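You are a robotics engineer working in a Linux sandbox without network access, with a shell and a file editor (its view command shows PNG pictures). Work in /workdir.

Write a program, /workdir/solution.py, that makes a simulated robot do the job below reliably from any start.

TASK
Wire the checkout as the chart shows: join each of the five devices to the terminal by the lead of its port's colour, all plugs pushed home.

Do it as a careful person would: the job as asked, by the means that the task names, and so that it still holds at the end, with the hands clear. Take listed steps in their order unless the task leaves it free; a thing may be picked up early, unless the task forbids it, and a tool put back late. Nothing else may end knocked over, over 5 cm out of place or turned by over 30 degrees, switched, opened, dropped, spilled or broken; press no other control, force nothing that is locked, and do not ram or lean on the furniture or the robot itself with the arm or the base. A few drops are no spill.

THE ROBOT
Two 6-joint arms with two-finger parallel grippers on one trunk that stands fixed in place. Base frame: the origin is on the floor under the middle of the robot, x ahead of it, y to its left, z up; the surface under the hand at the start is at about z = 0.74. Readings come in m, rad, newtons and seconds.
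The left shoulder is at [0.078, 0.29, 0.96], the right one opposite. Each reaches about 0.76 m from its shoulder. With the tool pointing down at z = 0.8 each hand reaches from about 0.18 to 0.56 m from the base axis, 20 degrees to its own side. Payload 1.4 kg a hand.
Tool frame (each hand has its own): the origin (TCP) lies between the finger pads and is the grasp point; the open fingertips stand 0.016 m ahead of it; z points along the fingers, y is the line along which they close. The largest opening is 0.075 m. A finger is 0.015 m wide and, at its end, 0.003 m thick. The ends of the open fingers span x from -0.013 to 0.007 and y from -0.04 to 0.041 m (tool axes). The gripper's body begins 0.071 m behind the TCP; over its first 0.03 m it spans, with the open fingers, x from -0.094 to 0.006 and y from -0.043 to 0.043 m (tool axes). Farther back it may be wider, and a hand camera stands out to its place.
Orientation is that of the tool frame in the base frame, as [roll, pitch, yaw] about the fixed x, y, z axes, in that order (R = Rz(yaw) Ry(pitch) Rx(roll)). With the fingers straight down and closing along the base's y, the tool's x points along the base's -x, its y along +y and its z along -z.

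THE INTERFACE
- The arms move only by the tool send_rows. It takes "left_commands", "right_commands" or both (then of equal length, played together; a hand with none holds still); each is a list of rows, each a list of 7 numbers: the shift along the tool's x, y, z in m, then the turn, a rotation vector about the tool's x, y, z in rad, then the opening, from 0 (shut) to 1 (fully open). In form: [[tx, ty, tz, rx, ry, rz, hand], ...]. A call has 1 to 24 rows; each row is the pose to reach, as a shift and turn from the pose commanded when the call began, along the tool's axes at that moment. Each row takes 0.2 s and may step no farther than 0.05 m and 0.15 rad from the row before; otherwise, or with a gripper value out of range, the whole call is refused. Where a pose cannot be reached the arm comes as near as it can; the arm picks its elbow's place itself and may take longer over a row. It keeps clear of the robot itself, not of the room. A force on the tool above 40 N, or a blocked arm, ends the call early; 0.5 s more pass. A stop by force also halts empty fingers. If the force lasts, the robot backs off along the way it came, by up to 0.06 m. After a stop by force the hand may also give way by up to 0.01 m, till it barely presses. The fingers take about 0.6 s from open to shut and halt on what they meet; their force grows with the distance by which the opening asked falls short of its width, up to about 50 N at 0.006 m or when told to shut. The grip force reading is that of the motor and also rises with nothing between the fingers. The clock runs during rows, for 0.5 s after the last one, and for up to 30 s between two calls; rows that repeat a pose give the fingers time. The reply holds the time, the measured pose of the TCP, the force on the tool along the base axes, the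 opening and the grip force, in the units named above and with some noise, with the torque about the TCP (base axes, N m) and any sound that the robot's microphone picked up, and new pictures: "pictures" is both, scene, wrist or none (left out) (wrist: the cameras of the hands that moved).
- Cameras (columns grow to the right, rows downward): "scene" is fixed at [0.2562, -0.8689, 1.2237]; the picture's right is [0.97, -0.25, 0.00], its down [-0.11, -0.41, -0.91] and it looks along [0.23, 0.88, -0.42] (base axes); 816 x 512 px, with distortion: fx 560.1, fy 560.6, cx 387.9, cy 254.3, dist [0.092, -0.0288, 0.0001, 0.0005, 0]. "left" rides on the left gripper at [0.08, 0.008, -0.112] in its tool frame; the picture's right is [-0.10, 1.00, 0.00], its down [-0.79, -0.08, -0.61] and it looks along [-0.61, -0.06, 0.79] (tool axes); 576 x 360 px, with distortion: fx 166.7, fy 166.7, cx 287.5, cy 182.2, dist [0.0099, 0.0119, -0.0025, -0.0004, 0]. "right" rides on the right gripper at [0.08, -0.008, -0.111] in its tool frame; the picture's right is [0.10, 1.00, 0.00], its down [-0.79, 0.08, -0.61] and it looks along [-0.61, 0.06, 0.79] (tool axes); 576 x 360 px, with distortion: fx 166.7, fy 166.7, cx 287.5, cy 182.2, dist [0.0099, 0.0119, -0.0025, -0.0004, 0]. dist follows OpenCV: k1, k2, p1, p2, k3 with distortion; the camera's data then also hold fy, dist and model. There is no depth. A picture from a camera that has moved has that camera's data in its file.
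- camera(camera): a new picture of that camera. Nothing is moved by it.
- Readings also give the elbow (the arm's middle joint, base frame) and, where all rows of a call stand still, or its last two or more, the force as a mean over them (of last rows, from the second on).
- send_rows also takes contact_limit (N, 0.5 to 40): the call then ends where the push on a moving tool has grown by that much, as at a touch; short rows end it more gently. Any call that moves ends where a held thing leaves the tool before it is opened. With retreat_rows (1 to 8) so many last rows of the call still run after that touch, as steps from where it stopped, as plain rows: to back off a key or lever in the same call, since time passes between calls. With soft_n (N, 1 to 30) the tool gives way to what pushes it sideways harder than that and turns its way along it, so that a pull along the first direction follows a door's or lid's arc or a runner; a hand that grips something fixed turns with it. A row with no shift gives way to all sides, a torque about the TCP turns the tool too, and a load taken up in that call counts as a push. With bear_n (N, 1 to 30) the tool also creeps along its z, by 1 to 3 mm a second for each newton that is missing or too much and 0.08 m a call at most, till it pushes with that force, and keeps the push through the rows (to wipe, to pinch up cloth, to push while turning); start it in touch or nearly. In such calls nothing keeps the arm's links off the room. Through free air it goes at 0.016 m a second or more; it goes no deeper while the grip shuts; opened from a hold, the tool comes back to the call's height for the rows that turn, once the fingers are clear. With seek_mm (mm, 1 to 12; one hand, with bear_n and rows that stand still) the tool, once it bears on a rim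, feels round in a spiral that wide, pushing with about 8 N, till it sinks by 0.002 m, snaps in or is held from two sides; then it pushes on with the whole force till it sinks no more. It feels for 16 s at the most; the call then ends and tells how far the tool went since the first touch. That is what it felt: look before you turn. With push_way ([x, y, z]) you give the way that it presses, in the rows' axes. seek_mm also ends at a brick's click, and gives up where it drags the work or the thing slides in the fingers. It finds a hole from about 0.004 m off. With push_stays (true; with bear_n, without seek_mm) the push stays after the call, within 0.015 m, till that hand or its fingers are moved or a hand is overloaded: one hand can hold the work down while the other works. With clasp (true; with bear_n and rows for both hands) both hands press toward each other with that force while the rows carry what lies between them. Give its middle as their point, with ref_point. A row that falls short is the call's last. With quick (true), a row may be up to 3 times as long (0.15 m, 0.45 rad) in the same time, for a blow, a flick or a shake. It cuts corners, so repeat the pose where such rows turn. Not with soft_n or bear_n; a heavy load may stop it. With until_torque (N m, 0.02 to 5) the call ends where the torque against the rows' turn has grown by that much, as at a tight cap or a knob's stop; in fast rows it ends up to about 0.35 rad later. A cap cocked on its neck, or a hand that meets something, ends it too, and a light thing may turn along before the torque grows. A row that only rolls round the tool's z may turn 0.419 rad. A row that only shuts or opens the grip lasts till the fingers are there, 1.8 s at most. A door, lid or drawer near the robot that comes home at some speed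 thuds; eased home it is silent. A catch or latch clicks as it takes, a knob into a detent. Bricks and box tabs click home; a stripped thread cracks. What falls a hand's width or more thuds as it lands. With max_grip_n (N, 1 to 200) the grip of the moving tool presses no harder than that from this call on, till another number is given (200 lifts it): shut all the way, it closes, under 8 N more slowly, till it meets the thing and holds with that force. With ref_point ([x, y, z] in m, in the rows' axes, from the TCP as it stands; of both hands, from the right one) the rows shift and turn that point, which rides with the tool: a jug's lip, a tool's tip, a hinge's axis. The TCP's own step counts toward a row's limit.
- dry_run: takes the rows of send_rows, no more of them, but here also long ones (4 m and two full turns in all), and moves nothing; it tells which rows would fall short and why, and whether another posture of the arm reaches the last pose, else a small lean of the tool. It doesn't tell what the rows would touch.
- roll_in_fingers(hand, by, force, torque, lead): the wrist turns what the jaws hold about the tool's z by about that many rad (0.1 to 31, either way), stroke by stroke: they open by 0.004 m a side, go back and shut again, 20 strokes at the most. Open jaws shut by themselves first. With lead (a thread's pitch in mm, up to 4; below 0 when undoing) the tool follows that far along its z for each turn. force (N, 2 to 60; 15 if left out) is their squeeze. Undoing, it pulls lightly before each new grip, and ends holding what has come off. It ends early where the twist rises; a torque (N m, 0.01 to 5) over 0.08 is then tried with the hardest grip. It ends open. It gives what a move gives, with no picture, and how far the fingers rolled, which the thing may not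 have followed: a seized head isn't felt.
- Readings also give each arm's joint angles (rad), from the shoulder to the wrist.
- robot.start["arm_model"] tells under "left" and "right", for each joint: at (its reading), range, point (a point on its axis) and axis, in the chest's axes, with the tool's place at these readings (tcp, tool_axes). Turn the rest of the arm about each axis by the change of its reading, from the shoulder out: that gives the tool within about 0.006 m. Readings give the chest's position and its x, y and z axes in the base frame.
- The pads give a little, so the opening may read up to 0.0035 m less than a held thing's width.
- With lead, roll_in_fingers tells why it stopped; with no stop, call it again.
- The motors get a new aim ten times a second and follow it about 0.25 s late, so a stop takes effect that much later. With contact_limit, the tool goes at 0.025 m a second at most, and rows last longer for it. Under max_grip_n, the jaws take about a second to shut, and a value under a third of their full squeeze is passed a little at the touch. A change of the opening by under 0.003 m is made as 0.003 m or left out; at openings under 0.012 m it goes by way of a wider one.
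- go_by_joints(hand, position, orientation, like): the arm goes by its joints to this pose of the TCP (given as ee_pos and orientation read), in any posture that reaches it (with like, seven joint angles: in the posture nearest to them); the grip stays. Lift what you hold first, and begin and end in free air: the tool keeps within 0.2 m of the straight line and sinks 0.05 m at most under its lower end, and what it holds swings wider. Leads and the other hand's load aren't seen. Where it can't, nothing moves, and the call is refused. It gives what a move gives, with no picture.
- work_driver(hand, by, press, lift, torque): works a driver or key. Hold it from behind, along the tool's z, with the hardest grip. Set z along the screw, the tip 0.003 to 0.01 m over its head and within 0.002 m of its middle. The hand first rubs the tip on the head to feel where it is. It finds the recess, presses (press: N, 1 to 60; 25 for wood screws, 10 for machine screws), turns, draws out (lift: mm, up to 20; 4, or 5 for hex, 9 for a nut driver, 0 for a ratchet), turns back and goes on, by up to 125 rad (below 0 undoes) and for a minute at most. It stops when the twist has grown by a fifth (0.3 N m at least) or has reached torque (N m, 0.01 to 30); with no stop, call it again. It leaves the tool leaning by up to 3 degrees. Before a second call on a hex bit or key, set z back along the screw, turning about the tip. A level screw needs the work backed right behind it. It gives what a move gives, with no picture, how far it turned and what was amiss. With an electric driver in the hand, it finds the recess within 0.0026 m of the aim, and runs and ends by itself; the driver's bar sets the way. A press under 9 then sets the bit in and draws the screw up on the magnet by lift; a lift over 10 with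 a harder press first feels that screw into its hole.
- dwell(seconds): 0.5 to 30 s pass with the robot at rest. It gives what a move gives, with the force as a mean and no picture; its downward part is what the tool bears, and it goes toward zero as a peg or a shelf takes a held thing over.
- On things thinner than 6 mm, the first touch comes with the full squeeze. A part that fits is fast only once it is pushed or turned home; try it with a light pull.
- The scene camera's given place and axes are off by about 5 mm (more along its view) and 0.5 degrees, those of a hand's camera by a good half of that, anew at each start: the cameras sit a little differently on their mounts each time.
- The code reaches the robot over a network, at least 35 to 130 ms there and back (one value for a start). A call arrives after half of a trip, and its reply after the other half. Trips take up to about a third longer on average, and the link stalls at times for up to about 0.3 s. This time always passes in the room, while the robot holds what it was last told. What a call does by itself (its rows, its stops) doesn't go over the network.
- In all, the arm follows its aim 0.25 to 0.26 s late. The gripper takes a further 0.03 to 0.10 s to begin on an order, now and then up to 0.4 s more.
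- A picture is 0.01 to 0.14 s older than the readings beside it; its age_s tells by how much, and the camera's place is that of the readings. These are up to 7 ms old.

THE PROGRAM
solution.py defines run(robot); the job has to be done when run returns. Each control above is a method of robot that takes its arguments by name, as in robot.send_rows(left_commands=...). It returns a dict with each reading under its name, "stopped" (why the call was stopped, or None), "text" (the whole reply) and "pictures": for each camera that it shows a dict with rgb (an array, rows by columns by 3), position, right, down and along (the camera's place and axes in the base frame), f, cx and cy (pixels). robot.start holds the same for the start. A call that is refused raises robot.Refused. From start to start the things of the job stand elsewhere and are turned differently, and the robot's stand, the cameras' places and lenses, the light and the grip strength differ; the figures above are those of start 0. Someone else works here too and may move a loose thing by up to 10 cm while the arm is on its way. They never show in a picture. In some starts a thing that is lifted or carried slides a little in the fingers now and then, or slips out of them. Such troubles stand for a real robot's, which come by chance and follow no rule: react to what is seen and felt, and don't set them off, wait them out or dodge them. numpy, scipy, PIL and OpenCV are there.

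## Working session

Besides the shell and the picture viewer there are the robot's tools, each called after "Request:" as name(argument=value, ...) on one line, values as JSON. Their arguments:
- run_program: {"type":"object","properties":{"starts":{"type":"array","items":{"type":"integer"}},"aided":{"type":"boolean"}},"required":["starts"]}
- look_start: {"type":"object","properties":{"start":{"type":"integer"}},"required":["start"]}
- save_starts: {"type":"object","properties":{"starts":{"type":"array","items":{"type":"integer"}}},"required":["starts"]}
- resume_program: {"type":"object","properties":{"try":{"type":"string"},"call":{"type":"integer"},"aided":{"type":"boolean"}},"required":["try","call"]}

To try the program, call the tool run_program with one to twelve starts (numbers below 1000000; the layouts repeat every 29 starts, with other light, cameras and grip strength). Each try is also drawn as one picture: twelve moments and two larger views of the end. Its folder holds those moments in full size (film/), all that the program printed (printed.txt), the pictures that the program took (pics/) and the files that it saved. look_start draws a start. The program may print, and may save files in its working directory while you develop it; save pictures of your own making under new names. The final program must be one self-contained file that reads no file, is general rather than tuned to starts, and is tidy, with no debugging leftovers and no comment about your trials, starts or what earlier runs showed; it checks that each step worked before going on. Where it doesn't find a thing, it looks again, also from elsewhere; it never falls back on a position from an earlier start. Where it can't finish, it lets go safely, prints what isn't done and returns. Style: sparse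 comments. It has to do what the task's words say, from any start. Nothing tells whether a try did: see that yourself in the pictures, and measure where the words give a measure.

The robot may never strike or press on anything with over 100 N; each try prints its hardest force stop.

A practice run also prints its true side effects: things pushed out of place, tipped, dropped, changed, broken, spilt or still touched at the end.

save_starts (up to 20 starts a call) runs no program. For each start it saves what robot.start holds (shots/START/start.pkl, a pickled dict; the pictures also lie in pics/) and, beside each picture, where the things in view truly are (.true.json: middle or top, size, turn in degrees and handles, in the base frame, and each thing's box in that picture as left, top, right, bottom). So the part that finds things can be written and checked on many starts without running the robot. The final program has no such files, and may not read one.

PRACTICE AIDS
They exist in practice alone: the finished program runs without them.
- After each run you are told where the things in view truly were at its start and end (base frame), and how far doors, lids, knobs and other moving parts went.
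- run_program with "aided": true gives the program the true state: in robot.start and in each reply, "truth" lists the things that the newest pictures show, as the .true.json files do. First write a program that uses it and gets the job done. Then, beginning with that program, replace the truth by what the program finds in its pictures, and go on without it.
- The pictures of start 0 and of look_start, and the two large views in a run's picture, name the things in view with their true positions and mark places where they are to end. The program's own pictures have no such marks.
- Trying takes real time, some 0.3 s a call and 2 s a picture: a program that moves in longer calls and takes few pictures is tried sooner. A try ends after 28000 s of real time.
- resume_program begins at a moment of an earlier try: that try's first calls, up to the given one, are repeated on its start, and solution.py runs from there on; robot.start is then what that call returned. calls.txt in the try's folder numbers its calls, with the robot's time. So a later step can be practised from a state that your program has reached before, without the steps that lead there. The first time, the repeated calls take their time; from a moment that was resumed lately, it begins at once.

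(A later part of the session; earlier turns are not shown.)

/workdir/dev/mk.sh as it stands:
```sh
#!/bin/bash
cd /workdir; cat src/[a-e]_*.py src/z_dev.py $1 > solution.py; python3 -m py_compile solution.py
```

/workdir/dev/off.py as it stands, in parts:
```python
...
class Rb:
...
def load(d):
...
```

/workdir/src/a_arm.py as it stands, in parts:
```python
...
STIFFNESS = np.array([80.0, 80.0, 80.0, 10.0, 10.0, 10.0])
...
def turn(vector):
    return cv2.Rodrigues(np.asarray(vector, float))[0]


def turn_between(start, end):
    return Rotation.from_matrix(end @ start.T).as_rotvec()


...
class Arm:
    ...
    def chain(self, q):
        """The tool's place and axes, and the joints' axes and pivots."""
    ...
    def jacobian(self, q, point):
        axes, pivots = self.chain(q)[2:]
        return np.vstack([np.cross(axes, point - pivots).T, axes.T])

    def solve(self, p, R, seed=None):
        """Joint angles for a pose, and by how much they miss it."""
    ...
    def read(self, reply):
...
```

Request:
run_program(starts=[0], aided=true)

```text
start 0: the program ran to its end; ended at 79 s after 56 calls; force stops 0; side effects: none; picture: runs/017_start0/film.png
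truly, at the start (base frame, m): blue lead middle [0.376, 0.122, 0.743]; blue plug middle [0.398, 0.183, 0.748], turned -76.0 degrees; blue plug middle [0.425, 0.079, 0.748], turned -75.0 degrees; red lead middle [0.451, -0.019, 0.743]; red plug middle [0.487, 0.035, 0.748], turned -91.0 degrees; red plug middle [0.486, -0.073, 0.748], turned -91.0 degrees; green lead middle [0.443, 0.257, 0.743]; green plug middle [0.478, 0.31, 0.748], turned -90.0 degrees; green plug middle [0.477, 0.202, 0.748], turned -90.0 degrees; yellow lead middle [0.455, -0.379, 0.743]; yellow plug middle [0.469, -0.317, 0.748], turned -70.0 degrees; yellow plug middle [0.506, -0.418, 0.748], turned -70.0 degrees; white lead middle [0.396, -0.177, 0.743]; white plug middle [0.443, -0.132, 0.748], turned -102.0 degrees; white plug middle [0.421, -0.238, 0.748], turned -102.0 degrees
truly, at the end (base frame, m): blue lead middle [0.376, 0.122, 0.743]; blue plug middle [0.398, 0.183, 0.748], turned -76.0 degrees; blue plug middle [0.425, 0.079, 0.748], turned -75.0 degrees; red lead middle [0.451, -0.019, 0.743]; red plug middle [0.487, 0.035, 0.748], turned -91.0 degrees; red plug middle [0.486, -0.073, 0.748], turned -91.0 degrees; green lead middle [0.443, 0.257, 0.743]; green plug middle [0.478, 0.31, 0.748], turned -90.0 degrees; green plug middle [0.478, 0.201, 0.748], turned -92.0 degrees; yellow lead middle [0.455, -0.379, 0.743]; yellow plug middle [0.469, -0.317, 0.748], turned -70.0 degrees; yellow plug middle [0.506, -0.418, 0.748], turned -70.0 degrees; white lead middle [0.396, -0.177, 0.743]; white plug middle [0.443, -0.132, 0.748], turned -102.0 degrees; white plug middle [0.421, -0.238, 0.748], turned -102.0 degrees; orange t-shirt middle [0.461, -0.558, 0.766], its own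 corners (two of the hem, then the upper outer ends) [[0.468, -0.54, 0.741], [0.41, -0.574, 0.741], [0.374, -0.596, 0.745], [0.534, -0.492, 0.741]], the middle of its top edge [0.346, -0.558, 0.741], 24% lying open
              ^^^^^^^^^^^^^^^^^^^^^^^^^^^^^^^^^^^^^^^^^^^^^^^^^^^^^^^^^^^^^^^^^^^^^^^^^^^^^^
  File "solution.py", line 1146, in shift
    return self.handle(grip, plug, lambda hold: self.lay(hold, grip, *spot))
           ~~~~~~~~~~~^^^^^^^^^^^^^^^^^^^^^^^^^^^^^^^^^^^^^^^^^^^^^^^^^^^^^^
  File "solution.py", line 1095, in handle
    hold = self.grasp(grip, seen, 0.004 * (self.failures[plug.colour] % 2))
  File "solution.py", line 925, in grasp
    note("hold", hold, refit_plug(view, plug, GRIPPED))  #D
                       ~~~~~~~~~~^^^^^^^^^^^^^^^^^^^^^
  File "solution.py", line 669, in refit_plug
    shifts = [(0, 0)] + [(x, z) for x in (-0.005, 0.005) for z in (-0.003, 0.003)] * (close.score < 0.5)
                        ~~~~~~~~~~~~~~~~~~~~~~~~~~~~~~~~~~~~~~~~~~~~~~~~~~~~~~~~~~~^~~~~~~~~~~~~~~~~~~~~
TypeError: can't multiply sequence by non-int of type 'numpy.bool'
Traceback (most recent call last):
  File "solution.py", line 1268, in run
    try: main(job)
         ~~~~^^^^^
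  File "solution.py", line 1271, in main
    def main(job): job.work()
                   ~~~~~~~~^^
  File "solution.py", line 1209, in work
    if not self.clear_way(order[0], order):
           ~~~~~~~~~~~~~~^^^^^^^^^^^^^^^^^
  File "solution.py", line 1158, in clear_way
    self.shift(plug, lambda spots: 9.0 * (counter.cover(colour, spots) < 1.17)
    ~~~~~~~~~~^^^^^^^^^^^^^^^^^^^^^^^^^^^^^^^^^^^^^^^^^^^^^^^^^^^^^^^^^^^^^^^^
  File "solution.py", line 1146, in shift
    return self.handle(grip, plug, lambda hold: self.lay(hold, grip, *spot))
           ~~~~~~~~~~~^^^^^^^^^^^^^^^^^^^^^^^^^^^^^^^^^^^^^^^^^^^^^^^^^^^^^^
  File "solution.py", line 1095, in handle
    hold = self.grasp(grip, seen, 0.004 * (self.failures[plug.colour] % 2))
  File "solution.py", line 925, in grasp
    note("hold", hold, refit_plug(view, plug, GRIPPED))  #D
                       ~~~~~~~~~~^^^^^^^^^^^^^^^^^^^^^
  File "solution.py", line 669, in refit_plug
    shifts = [(0, 0)] + [(x, z) for x in (-0.005, 0.005) for z in (-0.003, 0.003)] * (close.score < 0.5)
                        ~~~~~~~~~~~~~~~~~~~~~~~~~~~~~~~~~~~~~~~~~~~~~~~~~~~~~~~~~~~^~~~~~~~~~~~~~~~~~~~~
TypeError: can't multiply sequence by non-int of type 'numpy.bool'

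cpu 9.139892532 FILLED 0 {'red': 0, 'blue': 0, 'green': 0, 'yellow': 0, 'white': 0}
```

```bash
cd /workdir && python3 - <<'E'
s=open('src/c_plug.py').read()
s=s.replace("shifts = [(0, 0)] + [(x, z) for x in (-0.005, 0.005) for z in (-0.003, 0.003)] * (close.score < 0.5)","shifts = [(0, 0)] + [(x, z) for x in (-0.005, 0.005) for z in (-0.003, 0.003) if close.score < 0.5]")
open('src/c_plug.py','w').write(s)
E
dev/mk.sh dev/m.py; tail -32 runs/017_start0/printed.txt | head -3; sed -n 12,28p runs/017_start0/printed.txt
```

```text
    shifts = [(0, 0)] + [(x, z) for x in (-0.005, 0.005) for z in (-0.003, 0.003)] * (close.score < 0.5)
                        ~~~~~~~~~~~~~~~~~~~~~~~~~~~~~~~~~~~~~~~~~~~~~~~~~~~~~~~~~~~^~~~~~~~~~~~~~~~~~~~~
TypeError: can't multiply sequence by non-int of type 'numpy.bool'
33 look left 10 [ 0.  -0.1 -0.3 -0.3 -1.   0.8]
33 plugs r:(36 38 -1) b:(80 102 15),(185 129 15) g:(204 47 -1) y: w:
35 look left 8 [-0.  -0.  -0.2 -0.3  0.8  0.1]
35 plugs r:(-73 39 -0),(36 38 -2) b:(185 129 15),(80 101 14) g:(312 46 0),(204 47 4) y: w:(-132 83 -12)
38 look right 7 [ 0.2 -0.5 -0.6  0.1  0.3 -0.4]
38 plugs r:(-73 39 -2),(36 38 3) b:(186 128 16),(80 102 16) g:(204 48 0),(313 47 0) y:(-317 56 19) w:(-239 105 -11),(-133 83 -10)
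40 look right 11 [ 0.1 -0.  -0.1 -0.3 -2.4  0.5]
40 plugs r:(35 38 0),(-73 39 3) b:(80 101 15),(186 128 16) g:(204 47 0),(312 46 0) y:(-317 56 21),(-419 19 21) w:(-239 105 -10),(-131 83 -12)
42 look right 5 [-0.1  0.1  0.4  0.4 -0.2 -0.3]
42 plugs r:(-73 39 3),(34 38 0) b:(80 101 15),(185 128 15) g:(203 47 -0),(312 46 0) y:(-420 18 19),(-318 56 21) w:(-132 83 -12)
42 ==== shift green [203.3  47.2] 0 left 0.6 0 -> (array([259.9, 144. ]), 0) t 63.2
46 look left 13 [ 0.2 -0.1 -0.  -0.1  0.2  0.2]
49 look left 10 [ 0.5 -0.  -0.1 -0.1  0.2 -0.6]
49 low [0.4764 0.1964 0.7478] -1.5 0.92
53 look left 10 [-0.2 -0.3 -0.6 -0.7  0.2 -0.4]
53 shut [ 0.8 -0.1  0.8] 0.0171 lift 0.0
Traceback (most recent call last):
```

Request:
run_program(starts=[0], aided=true)

```text
start 0: the program ran to its end; ended at 2827 s after 2627 calls; force stops 4, the hardest at 49 N; side effects: none; picture: runs/018_start0/film.png
truly, at the start (base frame, m): blue lead middle [0.376, 0.122, 0.743]; blue plug middle [0.398, 0.183, 0.748], turned -76.0 degrees; blue plug middle [0.425, 0.079, 0.748], turned -75.0 degrees; red lead middle [0.451, -0.019, 0.743]; red plug middle [0.487, 0.035, 0.748], turned -91.0 degrees; red plug middle [0.486, -0.073, 0.748], turned -91.0 degrees; green lead middle [0.443, 0.257, 0.743]; green plug middle [0.478, 0.31, 0.748], turned -90.0 degrees; green plug middle [0.477, 0.202, 0.748], turned -90.0 degrees; yellow lead middle [0.455, -0.379, 0.743]; yellow plug middle [0.469, -0.317, 0.748], turned -70.0 degrees; yellow plug middle [0.506, -0.418, 0.748], turned -70.0 degrees; white lead middle [0.396, -0.177, 0.743]; white plug middle [0.443, -0.132, 0.748], turned -102.0 degrees; white plug middle [0.421, -0.238, 0.748], turned -102.0 degrees
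truly, at the end (base frame, m): blue lead middle [0.46, 0.142, 0.764]; blue plug middle [0.509, 0.244, 0.774], turned -89.0 degrees; blue plug middle [0.503, 0.037, 0.775], turned -93.0 degrees; red lead middle [0.473, 0.11, 0.763]; red plug middle [0.509, 0.143, 0.773], turned -90.0 degrees; red plug middle [0.509, 0.072, 0.773], turned -89.0 degrees; green lead middle [0.387, -0.148, 0.745]; green plug middle [0.418, -0.13, 0.751], turned -86.0 degrees; green plug middle [0.437, -0.153, 0.748], turned -40.0 degrees; yellow lead middle [0.496, -0.248, 0.753]; yellow plug middle [0.503, -0.113, 0.748], turned -66.0 degrees; yellow plug middle [0.561, -0.357, 0.75], turned 76.0 degrees; white lead middle [0.461, -0.191, 0.765]; white plug middle [0.511, -0.073, 0.774], turned -89.0 degrees; white plug middle [0.511, -0.305, 0.774], turned -91.0 degrees; orange t-shirt middle [0.461, -0.558, 0.766], its own corners (two of the hem, then the upper outer ends) [[0.468, -0.54, 0.741], [0.41, -0.574, 0.741], [0.374, -0.596, 0.745], [0.534, -0.492, 0.741]], the middle of its top edge [0.346, -0.558, 0.741], 24% lying open
  1.1]
2562 plugs r: b: g:(-127 105 -3) y: w:
2565 look right 0 [0. 0. 0. 0. 0. 0.]
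2565 plugs r: b: g:(-127 105 -3) y: w:
2568 look left 1 [ 0.  -0.2 -0.3 -0.2 -1.2  0.2]
2568 plugs r: b: g:(-127 105 -3) y: w:
2568 ==== wire green [-127.1  104.8] -3 right 0.6 0 -> -37.6 t 2731.4
2572 look right 6 [-0.2 -0.1  0.5  0.6  0.3  1.1]
2572 TROUBLE the green plug is not where it was seen
2575 look right 3 [ 0.1  0.1 -0.5 -1.3  0.1 -0.4]
2575 plugs r: b: g:(-153 87 52) y: w:
2577 look right 1 [ 0.   0.3  0.6  0.8 -1.2  1.1]
2577 plugs r: b: g:(-154 88 51) y: w:
2579 look right 0 [0. 0. 0. 0. 0. 0.]
2579 plugs r: b: g:(-153 87 49) y: w:
2581 look right 3 [ 0.7 -0.1 -0.   0.3 -1.5 -2.1]
2581 plugs r: b: g: y: w:
2583 look right 3 [ 0.3  0.3  0.4  0.1 -1.8 -0.9]
2583 plugs r: b: g: y: w:
2586 look left 3 [-0.4 -0.  -0.1 -0.2  1.2  1.5]
2586 plugs r: b: g: y: w:
2589 look right 0 [0. 0. 0. 0. 0. 0.]
2589 plugs r: b: g:(-127 105 -2) y: w:
2592 look left 4 [-0.6 -0.  -0.3 -0.6  2.1  2.1]
2592 plugs r: b: g:(-127 105 -2) y: w:
2595 look right 1 [-0.1  0.3  0.6  0.5  1.4 -0.6]
2595 plugs r: b: g:(-127 105 -2) y: w:
2598 look left 0 [0. 0. 0. 0. 0. 0.]
2598 plugs r: b: g:(-127 105 -2) y: w:
2598 ==== wire green [-127.3  105.2] -2 right 0.6 0 -> -146.8 t 2780.4
2602 look right 6 [-0.3  0.1  0.1  0.   0.6  0.8]
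2602 TROUBLE the green plug is not where it was seen
2605 look right 2 [ 0.1  0.  -0.3 -0.7 -0.4 -0.6]
2605 plugs r: b: g:(-153 87 54) y: w:
2607 look right 0 [0. 0. 0. 0. 0. 0.]
2607 plugs r: b: g:(-153 82 51) y: w:
2609 look right 1 [-0.   0.3  0.9  1.  -0.6  0.7]
2609 plugs r: b: g:(-153 88 48) y: w:
2611 look right 3 [ 0.4 -0.2 -0.1  0.2 -1.6 -0.6]
2611 plugs r: b: g: y: w:
2613 look right 4 [ 0.3  0.3  0.5  0.1 -1.4 -0.9]
2613 plugs r: b: g:(-130 104 5) y: w:
2613 ==== wire green [-129.6  104.1] 5 right 0.6 0 -> -146.8 t 2803.2
2616 look right 6 [-0.4  0.1  0.  -0.   1.8  0.2]
2616 TROUBLE the green plug is not where it was seen
2619 look right 0 [0. 0. 0. 0. 0. 0.]
2619 seat white -307.6 [-0.9  0.3 -0. ] 0.42
2619 seat yellow -227.2 [3.5 0.9 0. ] 0.2
2621 look right 0 [0. 0. 0. 0. 0. 0.]
2621 seat white -73.8 [ 1.5  1.6 -0.1] 0.57
2621 seat yellow -1.6 [2.3 2.6 0.2] 0.33
2624 look left 7 [-0.1 -0.9 -0.1  1.8 -1.4  1.1]
2624 seat red 70.5 [-0.6 -0.1  0. ] 0.4
2624 seat red 141.4 [5.7 0.  0.1] 0.62
2626 look left 0 [0. 0. 0. 0. 0. 0.]
2626 seat blue 243.0 [-1.7 -0.9  0. ] 0.72
cpu 270.498157341 FILLED 7 {'red': 3, 'blue': 12, 'green': 12, 'yellow': 1, 'white': 2}
```

```bash
cd /workdir; grep -E '====|TROUBLE|STOP|snap|shut' runs/018_start0/printed.txt | cut -c1-130 | head -120
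```

```text
42 ==== shift green [203.   47.4] -2 left 0.6 0 -> (array([259.3, 144. ]), 0) t 63.4
53 shut [-0.2 -0.1 -0.5] 0.0171 lift 0.0
63 ==== shift red [35.1 37.6] -2 left 0.6 0 -> (array([ 19.3, 144. ]), 0) t 88.4
72 shut [-0.3 -0.4  0. ] 0.0173 lift 0.0
82 ==== wire blue [184.2 127.7] 16 left 0.6 0 -> 245.1 t 111.3
91 shut [1.1 0.2 0.3] 0.0171 lift 0.0
119   STOPPED stopped in row 1 (left hand): the arm was blocked; the commanded pose 
148   STOPPED stopped in row 1 (left hand): the arm was blocked; the commanded pose 
178   STOPPED stopped in row 1 (left hand): the arm was blocked; the commanded pose 
204   STOPPED stopped in row 1 (left hand): the arm was blocked; the commanded pose 
230   STOPPED stopped in row 1 (left hand): the arm was blocked; the commanded pose 
256   STOPPED stopped in row 1 (left hand): the arm was blocked (hand on something o
262 ==== wire blue [121.4  85.6] -38 left 0.6 0 -> 36.5 t 269.9
272 shut [ 1.   0.8 -0.6] 0.0167 lift 0.004
297   STOPPED stopped in row 1 (left hand): the arm was blocked; the commanded pose 
499 TROUBLE the blue plug did not go in
502 ==== wire blue [86.7 79.7] -41 left 0.6 0 -> 36.2 t 479.1
514 shut [ 0.6 -0.8 -0.1] 0.0169 lift 0.004
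537   STOPPED stopped in row 1 (left hand): the arm was blocked; the commanded pose 
563   STOPPED stopped in row 1 (left hand): the arm was blocked; the commanded pose 
567   STOPPED stopped in row 2 (left hand): the force on the tool passed its limit a
570 TROUBLE the left arm was stopped: stopped in row 2 (left hand): the force on the tool passed its limit at 40 N (the readings a
584 TROUBLE the blue plug is out of reach
584 ==== shift red [-56.4  99.2] 37 right 0.6 0 -> (array([-28.7, 128. ]), 0) t 568.4
595 shut [-2.1 -0.8 -1.8] 0.0171 lift 0.0
605 ==== shift yellow [-318.3   55.6] 20 right 0.6 0 -> (array([-364.7,  112. ]), 0) t 596.8
615 shut [-1.1  0.3 -1.5] 0.0171 lift 0.0
625 ==== wire white [-238.3  104.6] -13 right 0.6 0 -> -306.9 t 621.0
635 shut [-0.9 -1.1 -1.3] 0.0171 lift 0.0
661   STOPPED stopped in row 1 (right hand): the arm was blocked; the commanded pose
845   STOPPED stopped in row 1 (right hand): the arm was blocked; the commanded pose
855 TROUBLE the white plug did not go in
855 TROUBLE the blue plug cannot be moved
855 TROUBLE the blue plug cannot be moved
855 TROUBLE the blue plug cannot be moved
855 ==== wire yellow [-363.2  118.8] 11 right 0.6 0 -> -0.9 t 818.8
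857 TROUBLE the yellow plug is not where it was seen
860 ==== wire yellow [-361.4  121.6] 10 right 0.6 0 -> -0.9 t 825.0
869 shut [ 0.6  1.6 -0.6] 0.0169 lift 0.004
899   STOPPED stopped in row 1 (right hand): the arm was blocked; the commanded pose
930   STOPPED stopped in row 1 (right hand): the arm was blocked (hand on something 
930    ['heard: snap']
936 ==== shift white [-180.8   83.5] 11 right 0.6 0 -> (array([-188.7,  160. ]), 0) t 898.8
945 shut [ 0.3 -0.2 -0.5] 0.0169 lift 0.004
955 ==== shift yellow [-118.2  133.4] -71 left 0.6 0 -> (array([-124.7,  128. ]), 0) t 922.1
967 shut [-0.5  0.8 -1.6] 0.0169 lift 0.004
978 ==== wire yellow [-123.5  112.7] -63 right 0.6 0 -> -224.8 t 958.3
988 shut [ 0.7 -2.  -0. ] 0.0169 lift 0.004
1046   STOPPED stopped in row 1 (right hand): the force on the tool passed its limit 
1046    ['heard: snap']
1050 ==== wire white [-186.2  162.4] 6 right 0.6 0 -> -72.2 t 1028.6
1060 shut [ 0.7 -1.5  0.4] 0.0167 lift 0.004
1109   STOPPED stopped in row 1 (right hand): the arm was blocked; the commanded pose
1109    ['heard: snap']
1115 ==== wire white [-201.1   96.5] -46 right 0.6 0 -> -306.2 t 1090.5
1124 shut [ 0.2 -1.2 -0.7] 0.0169 lift 0.004
1182   STOPPED stopped in row 1 (right hand): the force on the tool passed its limit 
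1241   STOPPED stopped in row 1 (right hand): the arm was blocked; the commanded pose
1352 TROUBLE the white plug did not go in
1365 ==== wire white [-234.9   87.2] -13 right 0.6 0 -> -306.7 t 1319.5
1375 shut [ 0.4 -1.8 -0.5] 0.0173 lift 0.0
1403   STOPPED stopped in row 1 (right hand): the arm was blocked; the commanded pose
1606   STOPPED stopped in row 1 (right hand): the arm was blocked; the commanded pose
1606    ['heard: snap']
1610 ==== shift red [-29.3 130.3] 1 right 0.6 0 -> (array([-28.7, 176. ]), 0) t 1529.6
1620 shut [-1.3 -0.5 -1.8] 0.0169 lift 0.004
1633 ==== wire green [256.5 145. ] -14 left 0.72 0 -> -146.5 t 1559.9
1643 shut [-1.5 -0.2 -0.7] 0.0169 lift 0.004
1803   STOPPED stopped in row 1 (left hand): the force on the tool passed its limit a
1844 TROUBLE the green plug did not go in
1855 ==== wire green [ -4.8 187.2] 64 right 0.6 0 -> -146.3 t 1772.7
1866 shut [-1.  -0.9 -1.8] 0.0171 lift 0.004
1912   STOPPED stopped in row 1 (right hand): the arm was blocked; the commanded pose
1942   STOPPED stopped in row 1 (right hand): the arm was blocked; the commanded pose
2066 TROUBLE the green plug did not go in
2091 ==== shift red [-72.5 152.9] -12 right 0.6 0 -> (array([  3.3, 176. ]), 0) t 2010.0
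2100 shut [ 0.5  0.3 -1.4] 0.0167 lift 0.004
2122 ==== wire green [-129.5  103.6] 3 right 0.6 0 -> -147.1 t 2052.2
2125 TROUBLE the green plug is not where it was seen
2148 TROUBLE no blue plug was found
2170 TROUBLE no blue plug was found
2188   STOPPED stopped in row 5 (left hand): the arm was blocked; the commanded pose 
2188 TROUBLE the left arm was stopped: stopped in row 5 (left hand): the arm was blocked; the commanded pose is now the measured o
2199 TROUBLE the green plug cannot be moved
2209 ==== wire green [-129.9  104.7] 5 right 0.6 0 -> -37.9 t 2196.4
2212 TROUBLE the green plug is not where it was seen
2212 ==== wire red [  3.2 176.5] -3 left 0.6 0 -> 70.2 t 2200.6
2224 shut [ 0.4 -1.3  0.4] 0.0167 lift 0.004
2250   STOPPED stopped in row 1 (left hand): the arm was blocked; the commanded pose 
2278   STOPPED stopped in row 1 (left hand): the arm was blocked; the commanded pose 
2278    ['heard: snap']
2286 ==== wire red [181.1  71.1] 27 left 0.6 0 -> 141.2 t 2276.2
2296 shut [ 1.1 -0.7 -0.1] 0.0167 lift 0.004
2322   STOPPED stopped in row 1 (left hand): the arm was blocked; the commanded pose 
2322    ['heard: snap']
2338 ==== wire green [-129.2  103.9] 3 right 0.6 0 -> -37.6 t 2337.3
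2341 TROUBLE the green plug is not where it was seen
2362 TROUBLE no blue plug was found
2380   STOPPED stopped in row 5 (left hand): the arm was blocked; the commanded pose 
2380 TROUBLE the left arm was stopped: stopped in row 5 (left hand): the arm was blocked; the commanded pose is now the measured o
2399 TROUBLE no blue plug was found
2409 ==== wire green [-129.6  103.1] 5 right 0.6 0 -> -146.8 t 2456.2
2412 TROUBLE the green plug is not where it was seen
2438 ==== wire green [-127.3  104.7] -3 right 0.6 0 -> -146.8 t 2504.1
2442 TROUBLE the green plug is not where it was seen
2468 ==== wire green [-127.3  105.4] -4 right 0.6 0 -> -37.6 t 2553.4
2472 TROUBLE the green plug is not where it was seen
2495 TROUBLE no blue plug was found
2521 TROUBLE no blue plug was found
2543 TROUBLE no blue plug was found
2568 ==== wire green [-127.1  104.8] -3 right 0.6 0 -> -37.6 t 2731.4
2572 TROUBLE the green plug is not where it was seen
2598 ==== wire green [-127.3  105.2] -2 right 0.6 0 -> -146.8 t 2780.4
2602 TROUBLE the green plug is not where it was seen
2613 ==== wire green [-129.6  104.1] 5 right 0.6 0 -> -146.8 t 2803.2
2616 TROUBLE the green plug is not where it was seen
```

View /workdir/runs/018_start0/film.png

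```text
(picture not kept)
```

```bash
cd /workdir && awk '$1>=88 && $1<=262' runs/018_start0/printed.txt | grep -v ' look ' | cut -c1-140
```

```text
91 shut [1.1 0.2 0.3] 0.0171 lift 0.0
91 hold moved [ 0.1 -1.1  0.2] [ 0.2 -0.1  0.1] tip [ 0.1 -1.1  0.2] score 0.76 from tcp [  8.   -1.2 -10.3] pitch 0.1
94 check moved [-0.  -0.1 -0.3] [-0.   1.4  0.1] tip [-0.  -0.1 -1. ] score 0.74 from tcp [  8.5  -1.4 -10.4] pitch -0.3
96   step [-23.5   1.   -0.4] [-0.1 -0.1 -0.2]
97   step [-21.3   0.7  -3.7] [-0.   0.4 -0.2]
98   step [-10.9  -0.6   1.4] [-0.1 -0.6 -0.1]
99   step [-7.9 -1.1  0. ] [-0.1 -0.1 -0.1]
100   step [-7.7 -1.1 -0.4] [-0.  -0.  -0.2]
101   step [-6.6 -0.   0.2] [ 0.  -0.  -0.1]
102   step [-4.6 -0.1 -0.2] [ 0.1  0.2 -0. ]
103   step [-3.3 -0.3 -0.6] [ 0.1  0.3 -0. ]
104   step [-3.5  0.6 -0.7] [0.1 0.3 0. ]
105   step [-2.8  0.4 -0.8] [ 0.   0.3 -0. ]
106   step [-3.   0.5 -0.8] [0.1 0.2 0. ]
107   step [-3.   0.6 -0.8] [0.1 0.2 0. ]
108   step [-2.9  0.5 -0.8] [0.1 0.2 0. ]
109   lean [-0.8  0.1  0.1] [-0.  -0.1 -0. ] F 0.0 4.0
110   lean [-0.7  0.4  0.2] [ 0.  -0.2  0. ] F 0.0 2.4
111   lean [3.3 0.  2.5] [-0.  -0.6  0.1] F 1.5 6.9
112   lean [ 3.5 -0.1  2.5] [-0.1 -0.7  0.1] F 3.0 7.5
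113   lean [4.4 0.  1.9] [-0.  -0.4  0.1] F 4.5 11.5
114   lean [ 7.2  0.1 -1.2] [ 0.1 -0.4  0.3] F 6.0 11.2
115   step [ 7.  -0.2 -1.4] [ 0.1 -0.4  0.2]
116   lean [ 8.5 -0.3 -0.6] [ 0.  -0.7  0.2] F 9 15.7
117   lean [11.6 -0.3  0.3] [ 0.  -1.1  0.2] F 12 15.1
118   lean [13.2  0.3  1.7] [ 0.  -0.9  0.2] F 15 17.6
119   STOPPED stopped in row 1 (left hand): the arm was blocked; the commanded pose 
119   lean [10.7 -0.3 -1.6] [-0.   0.1 -0.1] F 21 0.2
120   step [10.8  0.1 -1.4] [0.  0.1 0. ]
124 check moved [-0.1 -0.2 -0.3] [ 0.1 -0.2  0.1] tip [-0.1 -0.1 -0.2] score 0.68 from tcp [  8.4  -1.9 -10.8] pitch 1.5
126   step [-30.9  -0.7  -6.2] [0.2 0.9 0.2]
127   step [-15.6  -3.1   1.7] [-0.2 -0.7 -0.2]
128   step [-9.8 -1.1  0.1] [-0.1 -0.6 -0. ]
129   step [-8.  -0.3 -1.7] [0.  0.  0.1]
130   step [-7.9 -0.1 -1.6] [0.  0.  0.2]
131   step [-6.4 -0.2 -1.9] [0.  0.1 0.2]
132   step [-6.1  1.1 -2.1] [ 0.1  0.1 -0.1]
133   step [-4.8  0.8 -1.1] [ 0.  -0.1 -0.1]
134   step [-2.7  0.6 -1.4] [ 0.1 -0.2 -0.1]
135   step [-2.5  0.6 -1.2] [ 0.1 -0.2 -0.1]
136   step [-1.2  0.5  0.2] [ 0.1 -0.1 -0. ]
137   step [-2.   0.7 -1.4] [ 0.1  0.1 -0. ]
138   step [-1.9  0.6 -1.4] [0.1 0.1 0. ]
139   lean [-2.3  0.6 -1.9] [0.  0.2 0.1] F 0.0 3.8
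140   lean [ 0.3  0.2 -1.3] [-0.   0.   0.1] F 0.0 4.0
141   lean [ 0.9  0.3 -2.2] [0.  0.1 0.1] F 0.0 6.6
142   lean [ 3.6 -0.2 -0.3] [-0.  -0.3  0.1] F 0.0 5.2
143   lean [ 4.8 -0.5 -0.2] [-0.1 -0.3  0.1] F 1.5 6.3
144   lean [ 5.3 -0.8  0. ] [-0.1 -0.3 -0.1] F 3.0 9.6
145   lean [ 6.4 -0.5 -0.9] [-0.  -0.3  0. ] F 4.5 7.4
146   lean [ 8.1 -0.4 -0.4] [ 0.  -0.3  0.1] F 6.0 3.4
147   step [ 6.4 -0.4 -1.9] [0.1 0.  0. ]
148   STOPPED stopped in row 1 (left hand): the arm was blocked; the commanded pose 
148   lean [ 4.5 -0.3 -3.5] [0.1 0.5 0. ] F 9 0.2
149   step [ 6.  -0.4 -2.1] [ 0.   0.2 -0. ]
153 check moved [ 0.   0.1 -0.1] [-0. -0.  0.] tip [ 0.   0.1 -0.1] score 0.81 from tcp [  8.5  -1.9 -10.9] pitch 0.9
155   step [-31.2   0.8  -1.8] [0.2 0.9 0.2]
156   step [-15.5  -1.8   3.4] [-0.1 -0.5  0.1]
157   step [-12.8  -2.6   1.2] [-0.  -0.3 -0.3]
158   step [-6.3 -0.9  1.8] [ 0.1 -0.2  0. ]
159   step [-6.  -0.8  2.1] [ 0.1 -0.2 -0. ]
160   step [-6.   0.4  0.8] [ 0.2 -0.   0. ]
161   step [-3.2  0.9  1.9] [-0.   0.   0.2]
162   step [-3.1  0.8  2. ] [-0.  -0.   0.1]
163   step [-3.1  0.8  2. ] [-0.  -0.   0.1]
164   step [-1.9  0.6  0.8] [-0.   0.   0.1]
165   step [-1.7  0.5  0.9] [-0.   0.   0.1]
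166   step [-1.4  0.6  1. ] [-0.  0.  0.]
167   step [-1.5  0.6  1.1] [0.  0.1 0.1]
168   lean [-0.5  0.8  2. ] [0.1 0.2 0.1] F 0.0 0.1
169   lean [-0.7  0.6  0.3] [0.1 0.3 0.1] F 0.0 4.9
170   lean [2.6 0.3 2.7] [-0.  -0.4  0.1] F 1.5 1.2
171   lean [3. 0. 3.] [-0.1 -0.4  0.1] F 3.0 3.9
172   lean [ 3.6 -0.   3.3] [-0.1 -0.5  0.1] F 4.5 11.0
173   lean [4.4 0.1 3.9] [-0.  -0.6  0.1] F 6.0 12.3
174   step [3.3 0.  2.9] [-0.1 -0.4  0.1]
175   lean [4.4 0.  3.8] [-0.  -0.3  0.1] F 9 12.5
176   lean [ 4.5 -0.1  3.9] [-0.  -0.4  0.1] F 12 16.0
177   lean [ 5.2 -0.1  4.4] [-0.  -0.5  0.1] F 15 20.8
178   STOPPED stopped in row 1 (left hand): the arm was blocked; the commanded pose 
178   lean [-7.1  1.4 -2.6] [0.3 2.4 0. ] F 25 2.2
179   step [ 3.  -0.3  3.7] [-0.  0. -0.]
183 check moved [ 0.  -0.1 -0. ] [ 0.  -0.2 -0. ] tip [ 0.  -0.2  0.1] score 0.64 from tcp [  8.7  -2.  -10.8] pitch 2.5
185   step [-23.    0.6   0.2] [ 0.2 -0.8  0.2]
186   step [-17.2  -2.7   2.3] [-0.5 -0.5 -0.4]
187   step [-12.6   0.5   0.3] [-0.2  0.1 -0.1]
188   step [-8.6  0.3  0.7] [-0.3  0.3 -0.1]
189   step [-7.9  0.3  0.9] [-0.3  0.2 -0.1]
190   step [-6.8  0.7 -0.6] [-0.2  0.3  0. ]
191   step [-6.7  0.5 -0.6] [-0.2  0.3 -0.1]
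192   step [-4.8  1.2  0.8] [-0. -0. -0.]
193   step [-3.6  1.1 -0. ] [ 0.  0. -0.]
194   step [-2.5  1.2  0.9] [-0.  -0.1 -0.1]
195   step [-2.6  1.2  0.4] [-0.  -0.1 -0.1]
196   lean [-1.3  1.  -0. ] [-0.  -0.1 -0.1] F 0.0 3.7
197   lean [1.7 0.5 0.9] [-0.1 -0.3 -0.1] F 0.0 7.5
198   lean [3.2 1.1 2.1] [-0.  -0.5  0.1] F 1.5 7.9
199   lean [3.6 1.3 2.4] [-0.1 -0.5  0.1] F 3.0 6.7
200   lean [5.4 1.  0.9] [-0.1 -0.3  0.1] F 4.5 9.5
201   lean [ 6.3  1.  -1.1] [-0.1 -0.2  0. ] F 6.0 8.8
202   step [ 5.4  0.1 -1.8] [-0.2 -0.  -0.2]
203   lean [ 6.2  0.5 -1.1] [-0.2 -0.2 -0.1] F 9 8.7
204   STOPPED stopped in row 1 (left hand): the arm was blocked; the commanded pose 
204   lean [-0.9 -0.2 -5.5] [-0.3  1.5 -0.4] F 12 -0.0
205   step [ 2.4  0.  -3.7] [-0.4  0.7 -0.3]
209 check moved [ 0.1 -0.   0.1] [0.1 0.7 0. ] tip [ 0.  -0.  -0.3] score 0.77 from tcp [  8.9  -2.1 -10.6] pitch 1.0
211   step [-30.3  -1.   -3.9] [0.1 0.8 0.1]
212   step [-13.   -3.8   4.5] [-0.2 -0.9  0. ]
213   step [-12.6  -3.5  -0.2] [-0.1 -0.4  0.2]
214   step [-7.2 -2.6  0.8] [-0.1 -0.4 -0. ]
215   step [-7.2 -2.1  0.8] [-0.  -0.4  0. ]
216   step [-5.6 -0.2 -0.8] [-0.   0.3  0.2]
217   step [-5.5 -0.3 -0.8] [0.  0.3 0.1]
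218   step [-4.8 -0.3 -0.9] [0.  0.3 0.1]
219   step [-2.7 -1.1  0.7] [-0.  -0.  -0.2]
220   step [-2.7 -0.7 -0.2] [ 0.   0.1 -0. ]
221   step [-1.2 -1.   0.4] [-0.  -0.1 -0.1]
222   lean [ 0.7 -1.1  0.3] [-0.  -0.2 -0. ] F 0.0 4.1
223   lean [ 2.1 -1.3  0.4] [-0.  -0.2 -0. ] F 0.0 4.9
224   lean [ 3.8 -1.4  1.1] [ 0.  -0.4 -0. ] F 1.5 5.5
225   lean [ 4.2 -1.3  1.2] [ 0.  -0.3  0.1] F 3.0 2.3
226   lean [ 5.6 -0.8  0. ] [ 0.2 -0.2  0.1] F 4.5 8.6
227   lean [ 6.1 -0.9  0.5] [ 0.2 -0.2  0.1] F 6.0 7.2
228   step [ 5.  -0.7 -0.7] [ 0.2 -0.   0.1]
229   lean [ 6.  -1.  -0.1] [ 0.2 -0.2  0.1] F 9 13.7
230   STOPPED stopped in row 1 (left hand): the arm was blocked; the commanded pose 
230   lean [-4.8  0.5 -7.2] [0.5 2.4 0. ] F 12 0.5
231   step [ 1.5 -0.3 -3.2] [0.3 0.9 0.1]
235 check moved [-0.2  0.  -0.9] [ 0.1 -5.8  0. ] tip [-0.3  0.   2. ] score 0.76 from tcp [  7.6  -2.1 -12.3] pitch 7.0
237   step [-23.   -2.6   0.2] [ 0.1 -0.4 -0.4]
238   step [-18.1  -3.8  -2. ] [-0.4  0.  -0.2]
239   step [-12.5  -2.4  -2.3] [-0.3  0.   0. ]
240   step [-8.3 -0.3 -3. ] [-0.3  0.1  0.3]
241   step [-8.1 -0.4 -2.9] [-0.4  0.1  0.5]
242   step [-6.2  0.4 -3. ] [-0.3  0.1  0.2]
243   step [-5.3  0.3 -2.2] [-0.2  0.1  0.1]
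244   step [-4.   0.5 -2.5] [-0.1  0.2  0.2]
245   step [-2.   0.3 -3.1] [ 0.1  0.1 -0.2]
246   lean [-0.3  0.2 -2. ] [ 0.   0.  -0.1] F 0.0 4.3
247   lean [ 1.2 -0.1 -3.2] [ 0.1  0.1 -0.2] F 0.0 4.8
248   lean [ 4.2  0.1 -1.1] [ 0.  -0.5  0. ] F 1.5 1.5
249   lean [ 5.6 -0.1 -0.2] [ 0.  -0.7  0. ] F 3.0 6.8
250   lean [ 7.3 -0.3  0.2] [-0.  -0.8 -0.1] F 4.5 10.4
251   lean [ 8.9 -0.3  0.2] [ 0.  -0.8  0. ] F 6.0 11.4
252   step [ 7.6 -0.6 -0.7] [ 0.1 -0.6 -0.1]
253   lean [10.6 -0.8 -0.3] [ 0.1 -0.9 -0. ] F 9 9.2
254   lean [11.8 -0.7  0.7] [ 0.1 -0.9  0. ] F 12 20.6
255   lean [13.8 -0.6  1.1] [ 0.1 -1.   0. ] F 15 23.8
256   STOPPED stopped in row 1 (left hand): the arm was blocked (hand on something o
256   lean [12.8 -0.6 -1.2] [ 0.  -0.3  0.2] F 25 1.7
257   step [13.7 -0.2 -0.7] [ 0.  -0.5  0.4]
262 plugs r:(-56 100 38),(18 147 15) b:(121 86 -38) g:(321 86 -58),(257 145 -13) y:(-420 17 19),(-318 56 20) w:(-132 83 -12)
262 ==== wire blue [121.4  85.6] -38 left 0.6 0 -> 36.5 t 269.9
```

```bash
cd /workdir && cat > dev/w1.py <<'E'
exec(open('dev/off.py').read())
D=pickle.load(open(sys.argv[1]+'/log.pkl','rb')); L=D['log']; rb=Rb(L[0]); A={k:Arm(rb,k) for k in('left','right')}
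lo,hi=int(sys.argv[2]),int(sys.argv[3])
txt={}
for l in open(sys.argv[1]+'/printed.txt'):
    w=l.split()
    if len(w)>1 and w[0].isdigit() and w[1] in('step','lean','check','hold'): txt[int(w[0])]=l.strip()[:80]
C={k:a.chain(a.q)[:2] for k,a in A.items()}; t0=0
for r in L[1:]:
    if 'args' not in r: continue
    k='left' if 'left_commands' in r['args'] else 'right'; a=A[k]; x=np.array(r['args'][k+'_commands'][-1]); p,R=C[k]; n=r['call']
    C[k]=p+R@x[:3],R@turn(x[3:6]); P0,B0=a.chain(a.q)[:2]; q0=a.q
    if n<lo-1 and not r['stopped']: t0=r['t']; continue
    a.read(r); P,B=a.chain(a.q)[:2]
    if lo<=n<=hi and n in txt:
        s=txt[n]
        if 'lean' in s:
            qc=a.solve(*C[k],a.q)[0]; q=q0 if r['stopped'] else a.q
            if r['stopped']: P1,B1=P0,B0
            else: P1,B1=P,B
            J=a.jacobian(q,P1); W=np.linalg.solve(J.T,STIFFNESS*(qc-q))
            if float(s.split('F')[1].split()[0])>=float(sys.argv[4]): print(s,'| lag %.3f %.3f step %.3f %.3f'%(np.linalg.norm(C[k][0]-P1),np.linalg.norm(turn_between(B1,C[k][1])),np.linalg.norm(x[:3]),np.linalg.norm(x[3:6])),W[:3].round(1),W[3:].round(2),'dt %.1f'%(r['t']-t0),'STOP' if r['stopped'] else '','SNAP' if 'snap' in r['text'] else '')
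        elif r.get('pictures'):
            T=[t for t in r.get('truth',[]) if 'plug' in t['name']]
            t=min(T,key=lambda t:np.linalg.norm(t['centre']-P)) if T else {}
            print(s,'| TRUE',t.get('centre'),t.get('yaw'),t.get('tilt'),t.get('foot_top_z'))
    if r['stopped']: C[k]=P,B
    t0=r['t']
    if n>hi: break
E
python3 dev/w1.py runs/018_start0 88 300 6
```

```text
91 hold moved [ 0.1 -1.1  0.2] [ 0.2 -0.1  0.1] tip [ 0.1 -1.1  0.2] score 0.76  | TRUE [0.398, 0.182, 0.748] -77.0 90 [0.74, 0.756]
94 check moved [-0.  -0.1 -0.3] [-0.   1.4  0.1] tip [-0.  -0.1 -1. ] score 0.74 | TRUE [0.466, 0.24, 0.811] -91.0 91 [0.802, 0.819]
100   step [-7.7 -1.1 -0.4] [-0.  -0.  -0.2] | TRUE [0.487, 0.244, 0.775] -91.0 92 [0.766, 0.783]
114   lean [ 7.2  0.1 -1.2] [ 0.1 -0.4  0.3] F 6.0 11.2 | lag 0.050 0.162 step 0.013 0.041 [8.3 0.2 0.4] [-0.03  0.67 -0.1 ] dt 0.8  
115   step [ 7.  -0.2 -1.4] [ 0.1 -0.4  0.2] | TRUE [0.502, 0.245, 0.773] -90.0 91 [0.765, 0.782]
116   lean [ 8.5 -0.3 -0.6] [ 0.  -0.7  0.2] F 9 15.7 | lag 0.076 0.244 step 0.028 0.088 [12.1  0.2  2. ] [-0.    1.13 -0.11] dt 0.9  
117   lean [11.6 -0.3  0.3] [ 0.  -1.1  0.2] F 12 15.1 | lag 0.101 0.319 step 0.028 0.083 [15.7  0.5  4. ] [-0.04  1.68 -0.15] dt 0.7  
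118   lean [13.2  0.3  1.7] [ 0.  -0.9  0.2] F 15 17.6 | lag 0.127 0.402 step 0.027 0.077 [19.7  0.2  4.3] [ 0.02  1.99 -0.12] dt 0.8  
119   lean [10.7 -0.3 -1.6] [-0.   0.1 -0.1] F 21 0.2 | lag 0.180 0.573 step 0.055 0.171 [31.3 -0.4  4.9] [ 0.15  3.36 -0.1 ] dt 1.3 STOP 
120   step [10.8  0.1 -1.4] [0.  0.1 0. ] | TRUE [0.506, 0.245, 0.774] -91.0 91 [0.765, 0.782]
124 check moved [-0.1 -0.2 -0.3] [ 0.1 -0.2  0.1] tip [-0.1 -0.1 -0.2] score 0.6 | TRUE [0.473, 0.244, 0.807] -90.0 94 [0.797, 0.817]
130   step [-7.9 -0.1 -1.6] [0.  0.  0.2] | TRUE [0.487, 0.245, 0.773] -90.0 93 [0.764, 0.783]
146   lean [ 8.1 -0.4 -0.4] [ 0.  -0.3  0.1] F 6.0 3.4 | lag 0.043 0.138 step 0.014 0.043 [10.8 -0.6 -0.5] [ 0.07  1.32 -0.06] dt 1.0  
147   step [ 6.4 -0.4 -1.9] [0.1 0.  0. ] | TRUE [0.502, 0.245, 0.773] -90.0 92 [0.764, 0.782]
148   lean [ 4.5 -0.3 -3.5] [0.1 0.5 0. ] F 9 0.2 | lag 0.071 0.231 step 0.028 0.093 [13.5 -0.2  0.1] [ 0.01  1.3  -0.1 ] dt 1.3 STOP 
149   step [ 6.  -0.4 -2.1] [ 0.   0.2 -0. ] | TRUE [0.501, 0.245, 0.773] -90.0 92 [0.764, 0.782]
153 check moved [ 0.   0.1 -0.1] [-0. -0.  0.] tip [ 0.   0.1 -0.1] score 0.81 f | TRUE [0.469, 0.245, 0.805] -90.0 93 [0.795, 0.814]
159   step [-6.  -0.8  2.1] [ 0.1 -0.2 -0. ] | TRUE [0.489, 0.244, 0.777] -90.0 93 [0.768, 0.786]
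173   lean [4.4 0.1 3.9] [-0.  -0.6  0.1] F 6.0 12.3 | lag 0.045 0.146 step 0.013 0.040 [15.1 -2.1 -2.6] [0.37 1.91 0.06] dt 0.9  
174   step [3.3 0.  2.9] [-0.1 -0.4  0.1] | TRUE [0.498, 0.245, 0.778] -90.0 93 [0.768, 0.787]
175   lean [4.4 0.  3.8] [-0.  -0.3  0.1] F 9 12.5 | lag 0.071 0.236 step 0.027 0.087 [17.4 -1.8 -3.2] [0.31 1.63 0.03] dt 1.0  
176   lean [ 4.5 -0.1  3.9] [-0.  -0.4  0.1] F 12 16.0 | lag 0.096 0.319 step 0.027 0.088 [23.3 -2.8 -3.6] [0.49 2.24 0.09] dt 0.7  
177   lean [ 5.2 -0.1  4.4] [-0.  -0.5  0.1] F 15 20.8 | lag 0.122 0.403 step 0.027 0.087 [28.3 -3.  -4. ] [0.53 2.67 0.09] dt 0.8  
178   lean [-7.1  1.4 -2.6] [0.3 2.4 0. ] F 25 2.2 | lag 0.209 0.700 step 0.091 0.297 [41.7 -3.3 -4.2] [0.62 3.32 0.09] dt 1.3 STOP 
179   step [ 3.  -0.3  3.7] [-0.  0. -0.] | TRUE [0.498, 0.245, 0.779] -90.0 93 [0.77, 0.788]
183 check moved [ 0.  -0.1 -0. ] [ 0.  -0.2 -0. ] tip [ 0.  -0.2  0.1] score 0.6 | TRUE [0.474, 0.245, 0.807] -90.0 95 [0.797, 0.818]
189   step [-7.9  0.3  0.9] [-0.3  0.2 -0.1] | TRUE [0.487, 0.245, 0.776] -90.0 92 [0.767, 0.785]
201   lean [ 6.3  1.  -1.1] [-0.1 -0.2  0. ] F 6.0 8.8 | lag 0.032 0.092 step 0.013 0.043 [10.8 -0.6  2.3] [0.29 2.12 0.08] dt 0.7  
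202   step [ 5.4  0.1 -1.8] [-0.2 -0.  -0.2] | TRUE [0.5, 0.245, 0.773] -90.0 92 [0.764, 0.782]
203   lean [ 6.2  0.5 -1.1] [-0.2 -0.2 -0.1] F 9 8.7 | lag 0.059 0.179 step 0.028 0.092 [13.9 -0.7  3.3] [0.34 2.29 0.1 ] dt 0.9  
204   lean [-0.9 -0.2 -5.5] [-0.3  1.5 -0.4] F 12 -0.0 | lag 0.087 0.268 step 0.028 0.089 [17.9 -0.8  4.5] [0.41 2.69 0.12] dt 1.3 STOP 
205   step [ 2.4  0.  -3.7] [-0.4  0.7 -0.3] | TRUE [0.498, 0.245, 0.772] -90.0 92 [0.763, 0.78]
209 check moved [ 0.1 -0.   0.1] [0.1 0.7 0. ] tip [ 0.  -0.  -0.3] score 0.77 f | TRUE [0.475, 0.244, 0.809] -90.0 94 [0.799, 0.818]
215   step [-7.2 -2.1  0.8] [-0.  -0.4  0. ] | TRUE [0.488, 0.243, 0.775] -90.0 93 [0.766, 0.785]
227   lean [ 6.1 -0.9  0.5] [ 0.2 -0.2  0.1] F 6.0 7.2 | lag 0.040 0.127 step 0.014 0.044 [ 9.7 -0.7  0.3] [ 0.05  1.28 -0.06] dt 0.8  
228   step [ 5.  -0.7 -0.7] [ 0.2 -0.   0.1] | TRUE [0.5, 0.244, 0.774] -90.0 93 [0.765, 0.784]
229   lean [ 6.  -1.  -0.1] [ 0.2 -0.2  0.1] F 9 13.7 | lag 0.067 0.216 step 0.028 0.091 [11.4 -0.3  1. ] [-0.01  1.06 -0.11] dt 0.9  
230   lean [-4.8  0.5 -7.2] [0.5 2.4 0. ] F 12 0.5 | lag 0.094 0.305 step 0.028 0.089 [15.  -0.2  1.5] [-0.04  1.27 -0.13] dt 1.2 STOP 
231   step [ 1.5 -0.3 -3.2] [0.3 0.9 0.1] | TRUE [0.497, 0.245, 0.772] -90.0 92 [0.763, 0.781]
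235 check moved [-0.2  0.  -0.9] [ 0.1 -5.8  0. ] tip [-0.3  0.   2. ] score 0.7 | TRUE [0.472, 0.246, 0.805] -90.0 94 [0.795, 0.815]
241   step [-8.1 -0.4 -2.9] [-0.4  0.1  0.5] | TRUE [0.487, 0.245, 0.773] -90.0 87 [0.764, 0.783]
251   lean [ 8.9 -0.3  0.2] [ 0.  -0.8  0. ] F 6.0 11.4 | lag 0.032 0.099 step 0.013 0.038 [15.8 -1.4 -1.6] [0.32 2.75 0.07] dt 0.8  
252   step [ 7.6 -0.6 -0.7] [ 0.1 -0.6 -0.1] | TRUE [0.502, 0.245, 0.775] -90.0 88 [0.766, 0.784]
253   lean [10.6 -0.8 -0.3] [ 0.1 -0.9 -0. ] F 9 9.2 | lag 0.056 0.182 step 0.027 0.088 [18.  -1.1 -1.1] [0.27 2.64 0.05] dt 1.0  
254   lean [11.8 -0.7  0.7] [ 0.1 -0.9  0. ] F 12 20.6 | lag 0.082 0.266 step 0.027 0.084 [24.4 -1.1 -1.4] [0.28 3.44 0.02] dt 0.7  
255   lean [13.8 -0.6  1.1] [ 0.1 -1.   0. ] F 15 23.8 | lag 0.107 0.348 step 0.027 0.084 [29.6 -1.1 -1.5] [0.29 4.02 0.01] dt 0.8  
256   lean [12.8 -0.6 -1.2] [ 0.  -0.3  0.2] F 25 1.7 | lag 0.197 0.650 step 0.093 0.302 [46.8 -1.6 -1.5] [0.42 5.67 0.02] dt 1.3 STOP 
257   step [13.7 -0.2 -0.7] [ 0.  -0.5  0.4] | TRUE [0.509, 0.245, 0.775] -90.0 88 [0.766, 0.784]
272 hold moved [ 0.7 -1.4  0.6] [-0.  -0.3  0.1] tip [ 0.7 -1.4  0.8] score 0.67 | TRUE [0.44, 0.12, 0.748] -128.0 90 [0.74, 0.756]
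275 check moved [1.3 0.  0. ] [-0.   3.1 -0. ] tip [ 1.3  0.  -1.5] score 0.68 f | TRUE [0.472, 0.036, 0.814] -90.0 92 [0.804, 0.823]
281   step [-6.5 -0.   1.5] [ 0.3 -0.2  0.4] | TRUE [0.488, 0.035, 0.776] -90.0 94 [0.766, 0.786]
292   lean [ 5.8 -1.2  2.7] [-0.  -0.3 -0.1] F 6.0 15.3 | lag 0.033 0.115 step 0.011 0.035 [13.4 -6.  -1. ] [1.13 2.04 0.69] dt 0.8  
293   step [ 4.  -1.9  2.4] [ 0.  -0.1 -0.4] | TRUE [0.498, 0.034, 0.777] -91.0 94 [0.767, 0.787]
294   lean [ 5.1 -1.3  3.2] [ 0.  -0.1 -0.2] F 9 15.5 | lag 0.054 0.195 step 0.023 0.083 [14.3 -4.3 -1.8] [0.76 1.4  0.5 ] dt 0.9  
295   lean [ 5.7 -0.7  3.3] [-0.  -0.2 -0.2] F 12 17.2 | lag 0.075 0.273 step 0.022 0.081 [17.6 -4.6 -2.3] [0.79 1.36 0.53] dt 0.8  
296   lean [ 6.5 -0.2  3.6] [-0.1 -0.3 -0. ] F 15 16.8 | lag 0.097 0.349 step 0.022 0.080 [21.7 -5.6 -2.7] [0.99 1.56 0.62] dt 0.8  
297   lean [-1.7  7.  -2.8] [ 1.   2.2 -0.2] F 21 1.6 | lag 0.141 0.509 step 0.046 0.160 [29.9 -7.3 -3.1] [1.3  1.94 0.77] dt 1.2 STOP 
298   step [ 3.9  6.  -0.4] [0.4 1.  0.2] | TRUE [0.498, 0.042, 0.775] -90.0 93 [0.765, 0.784]
```

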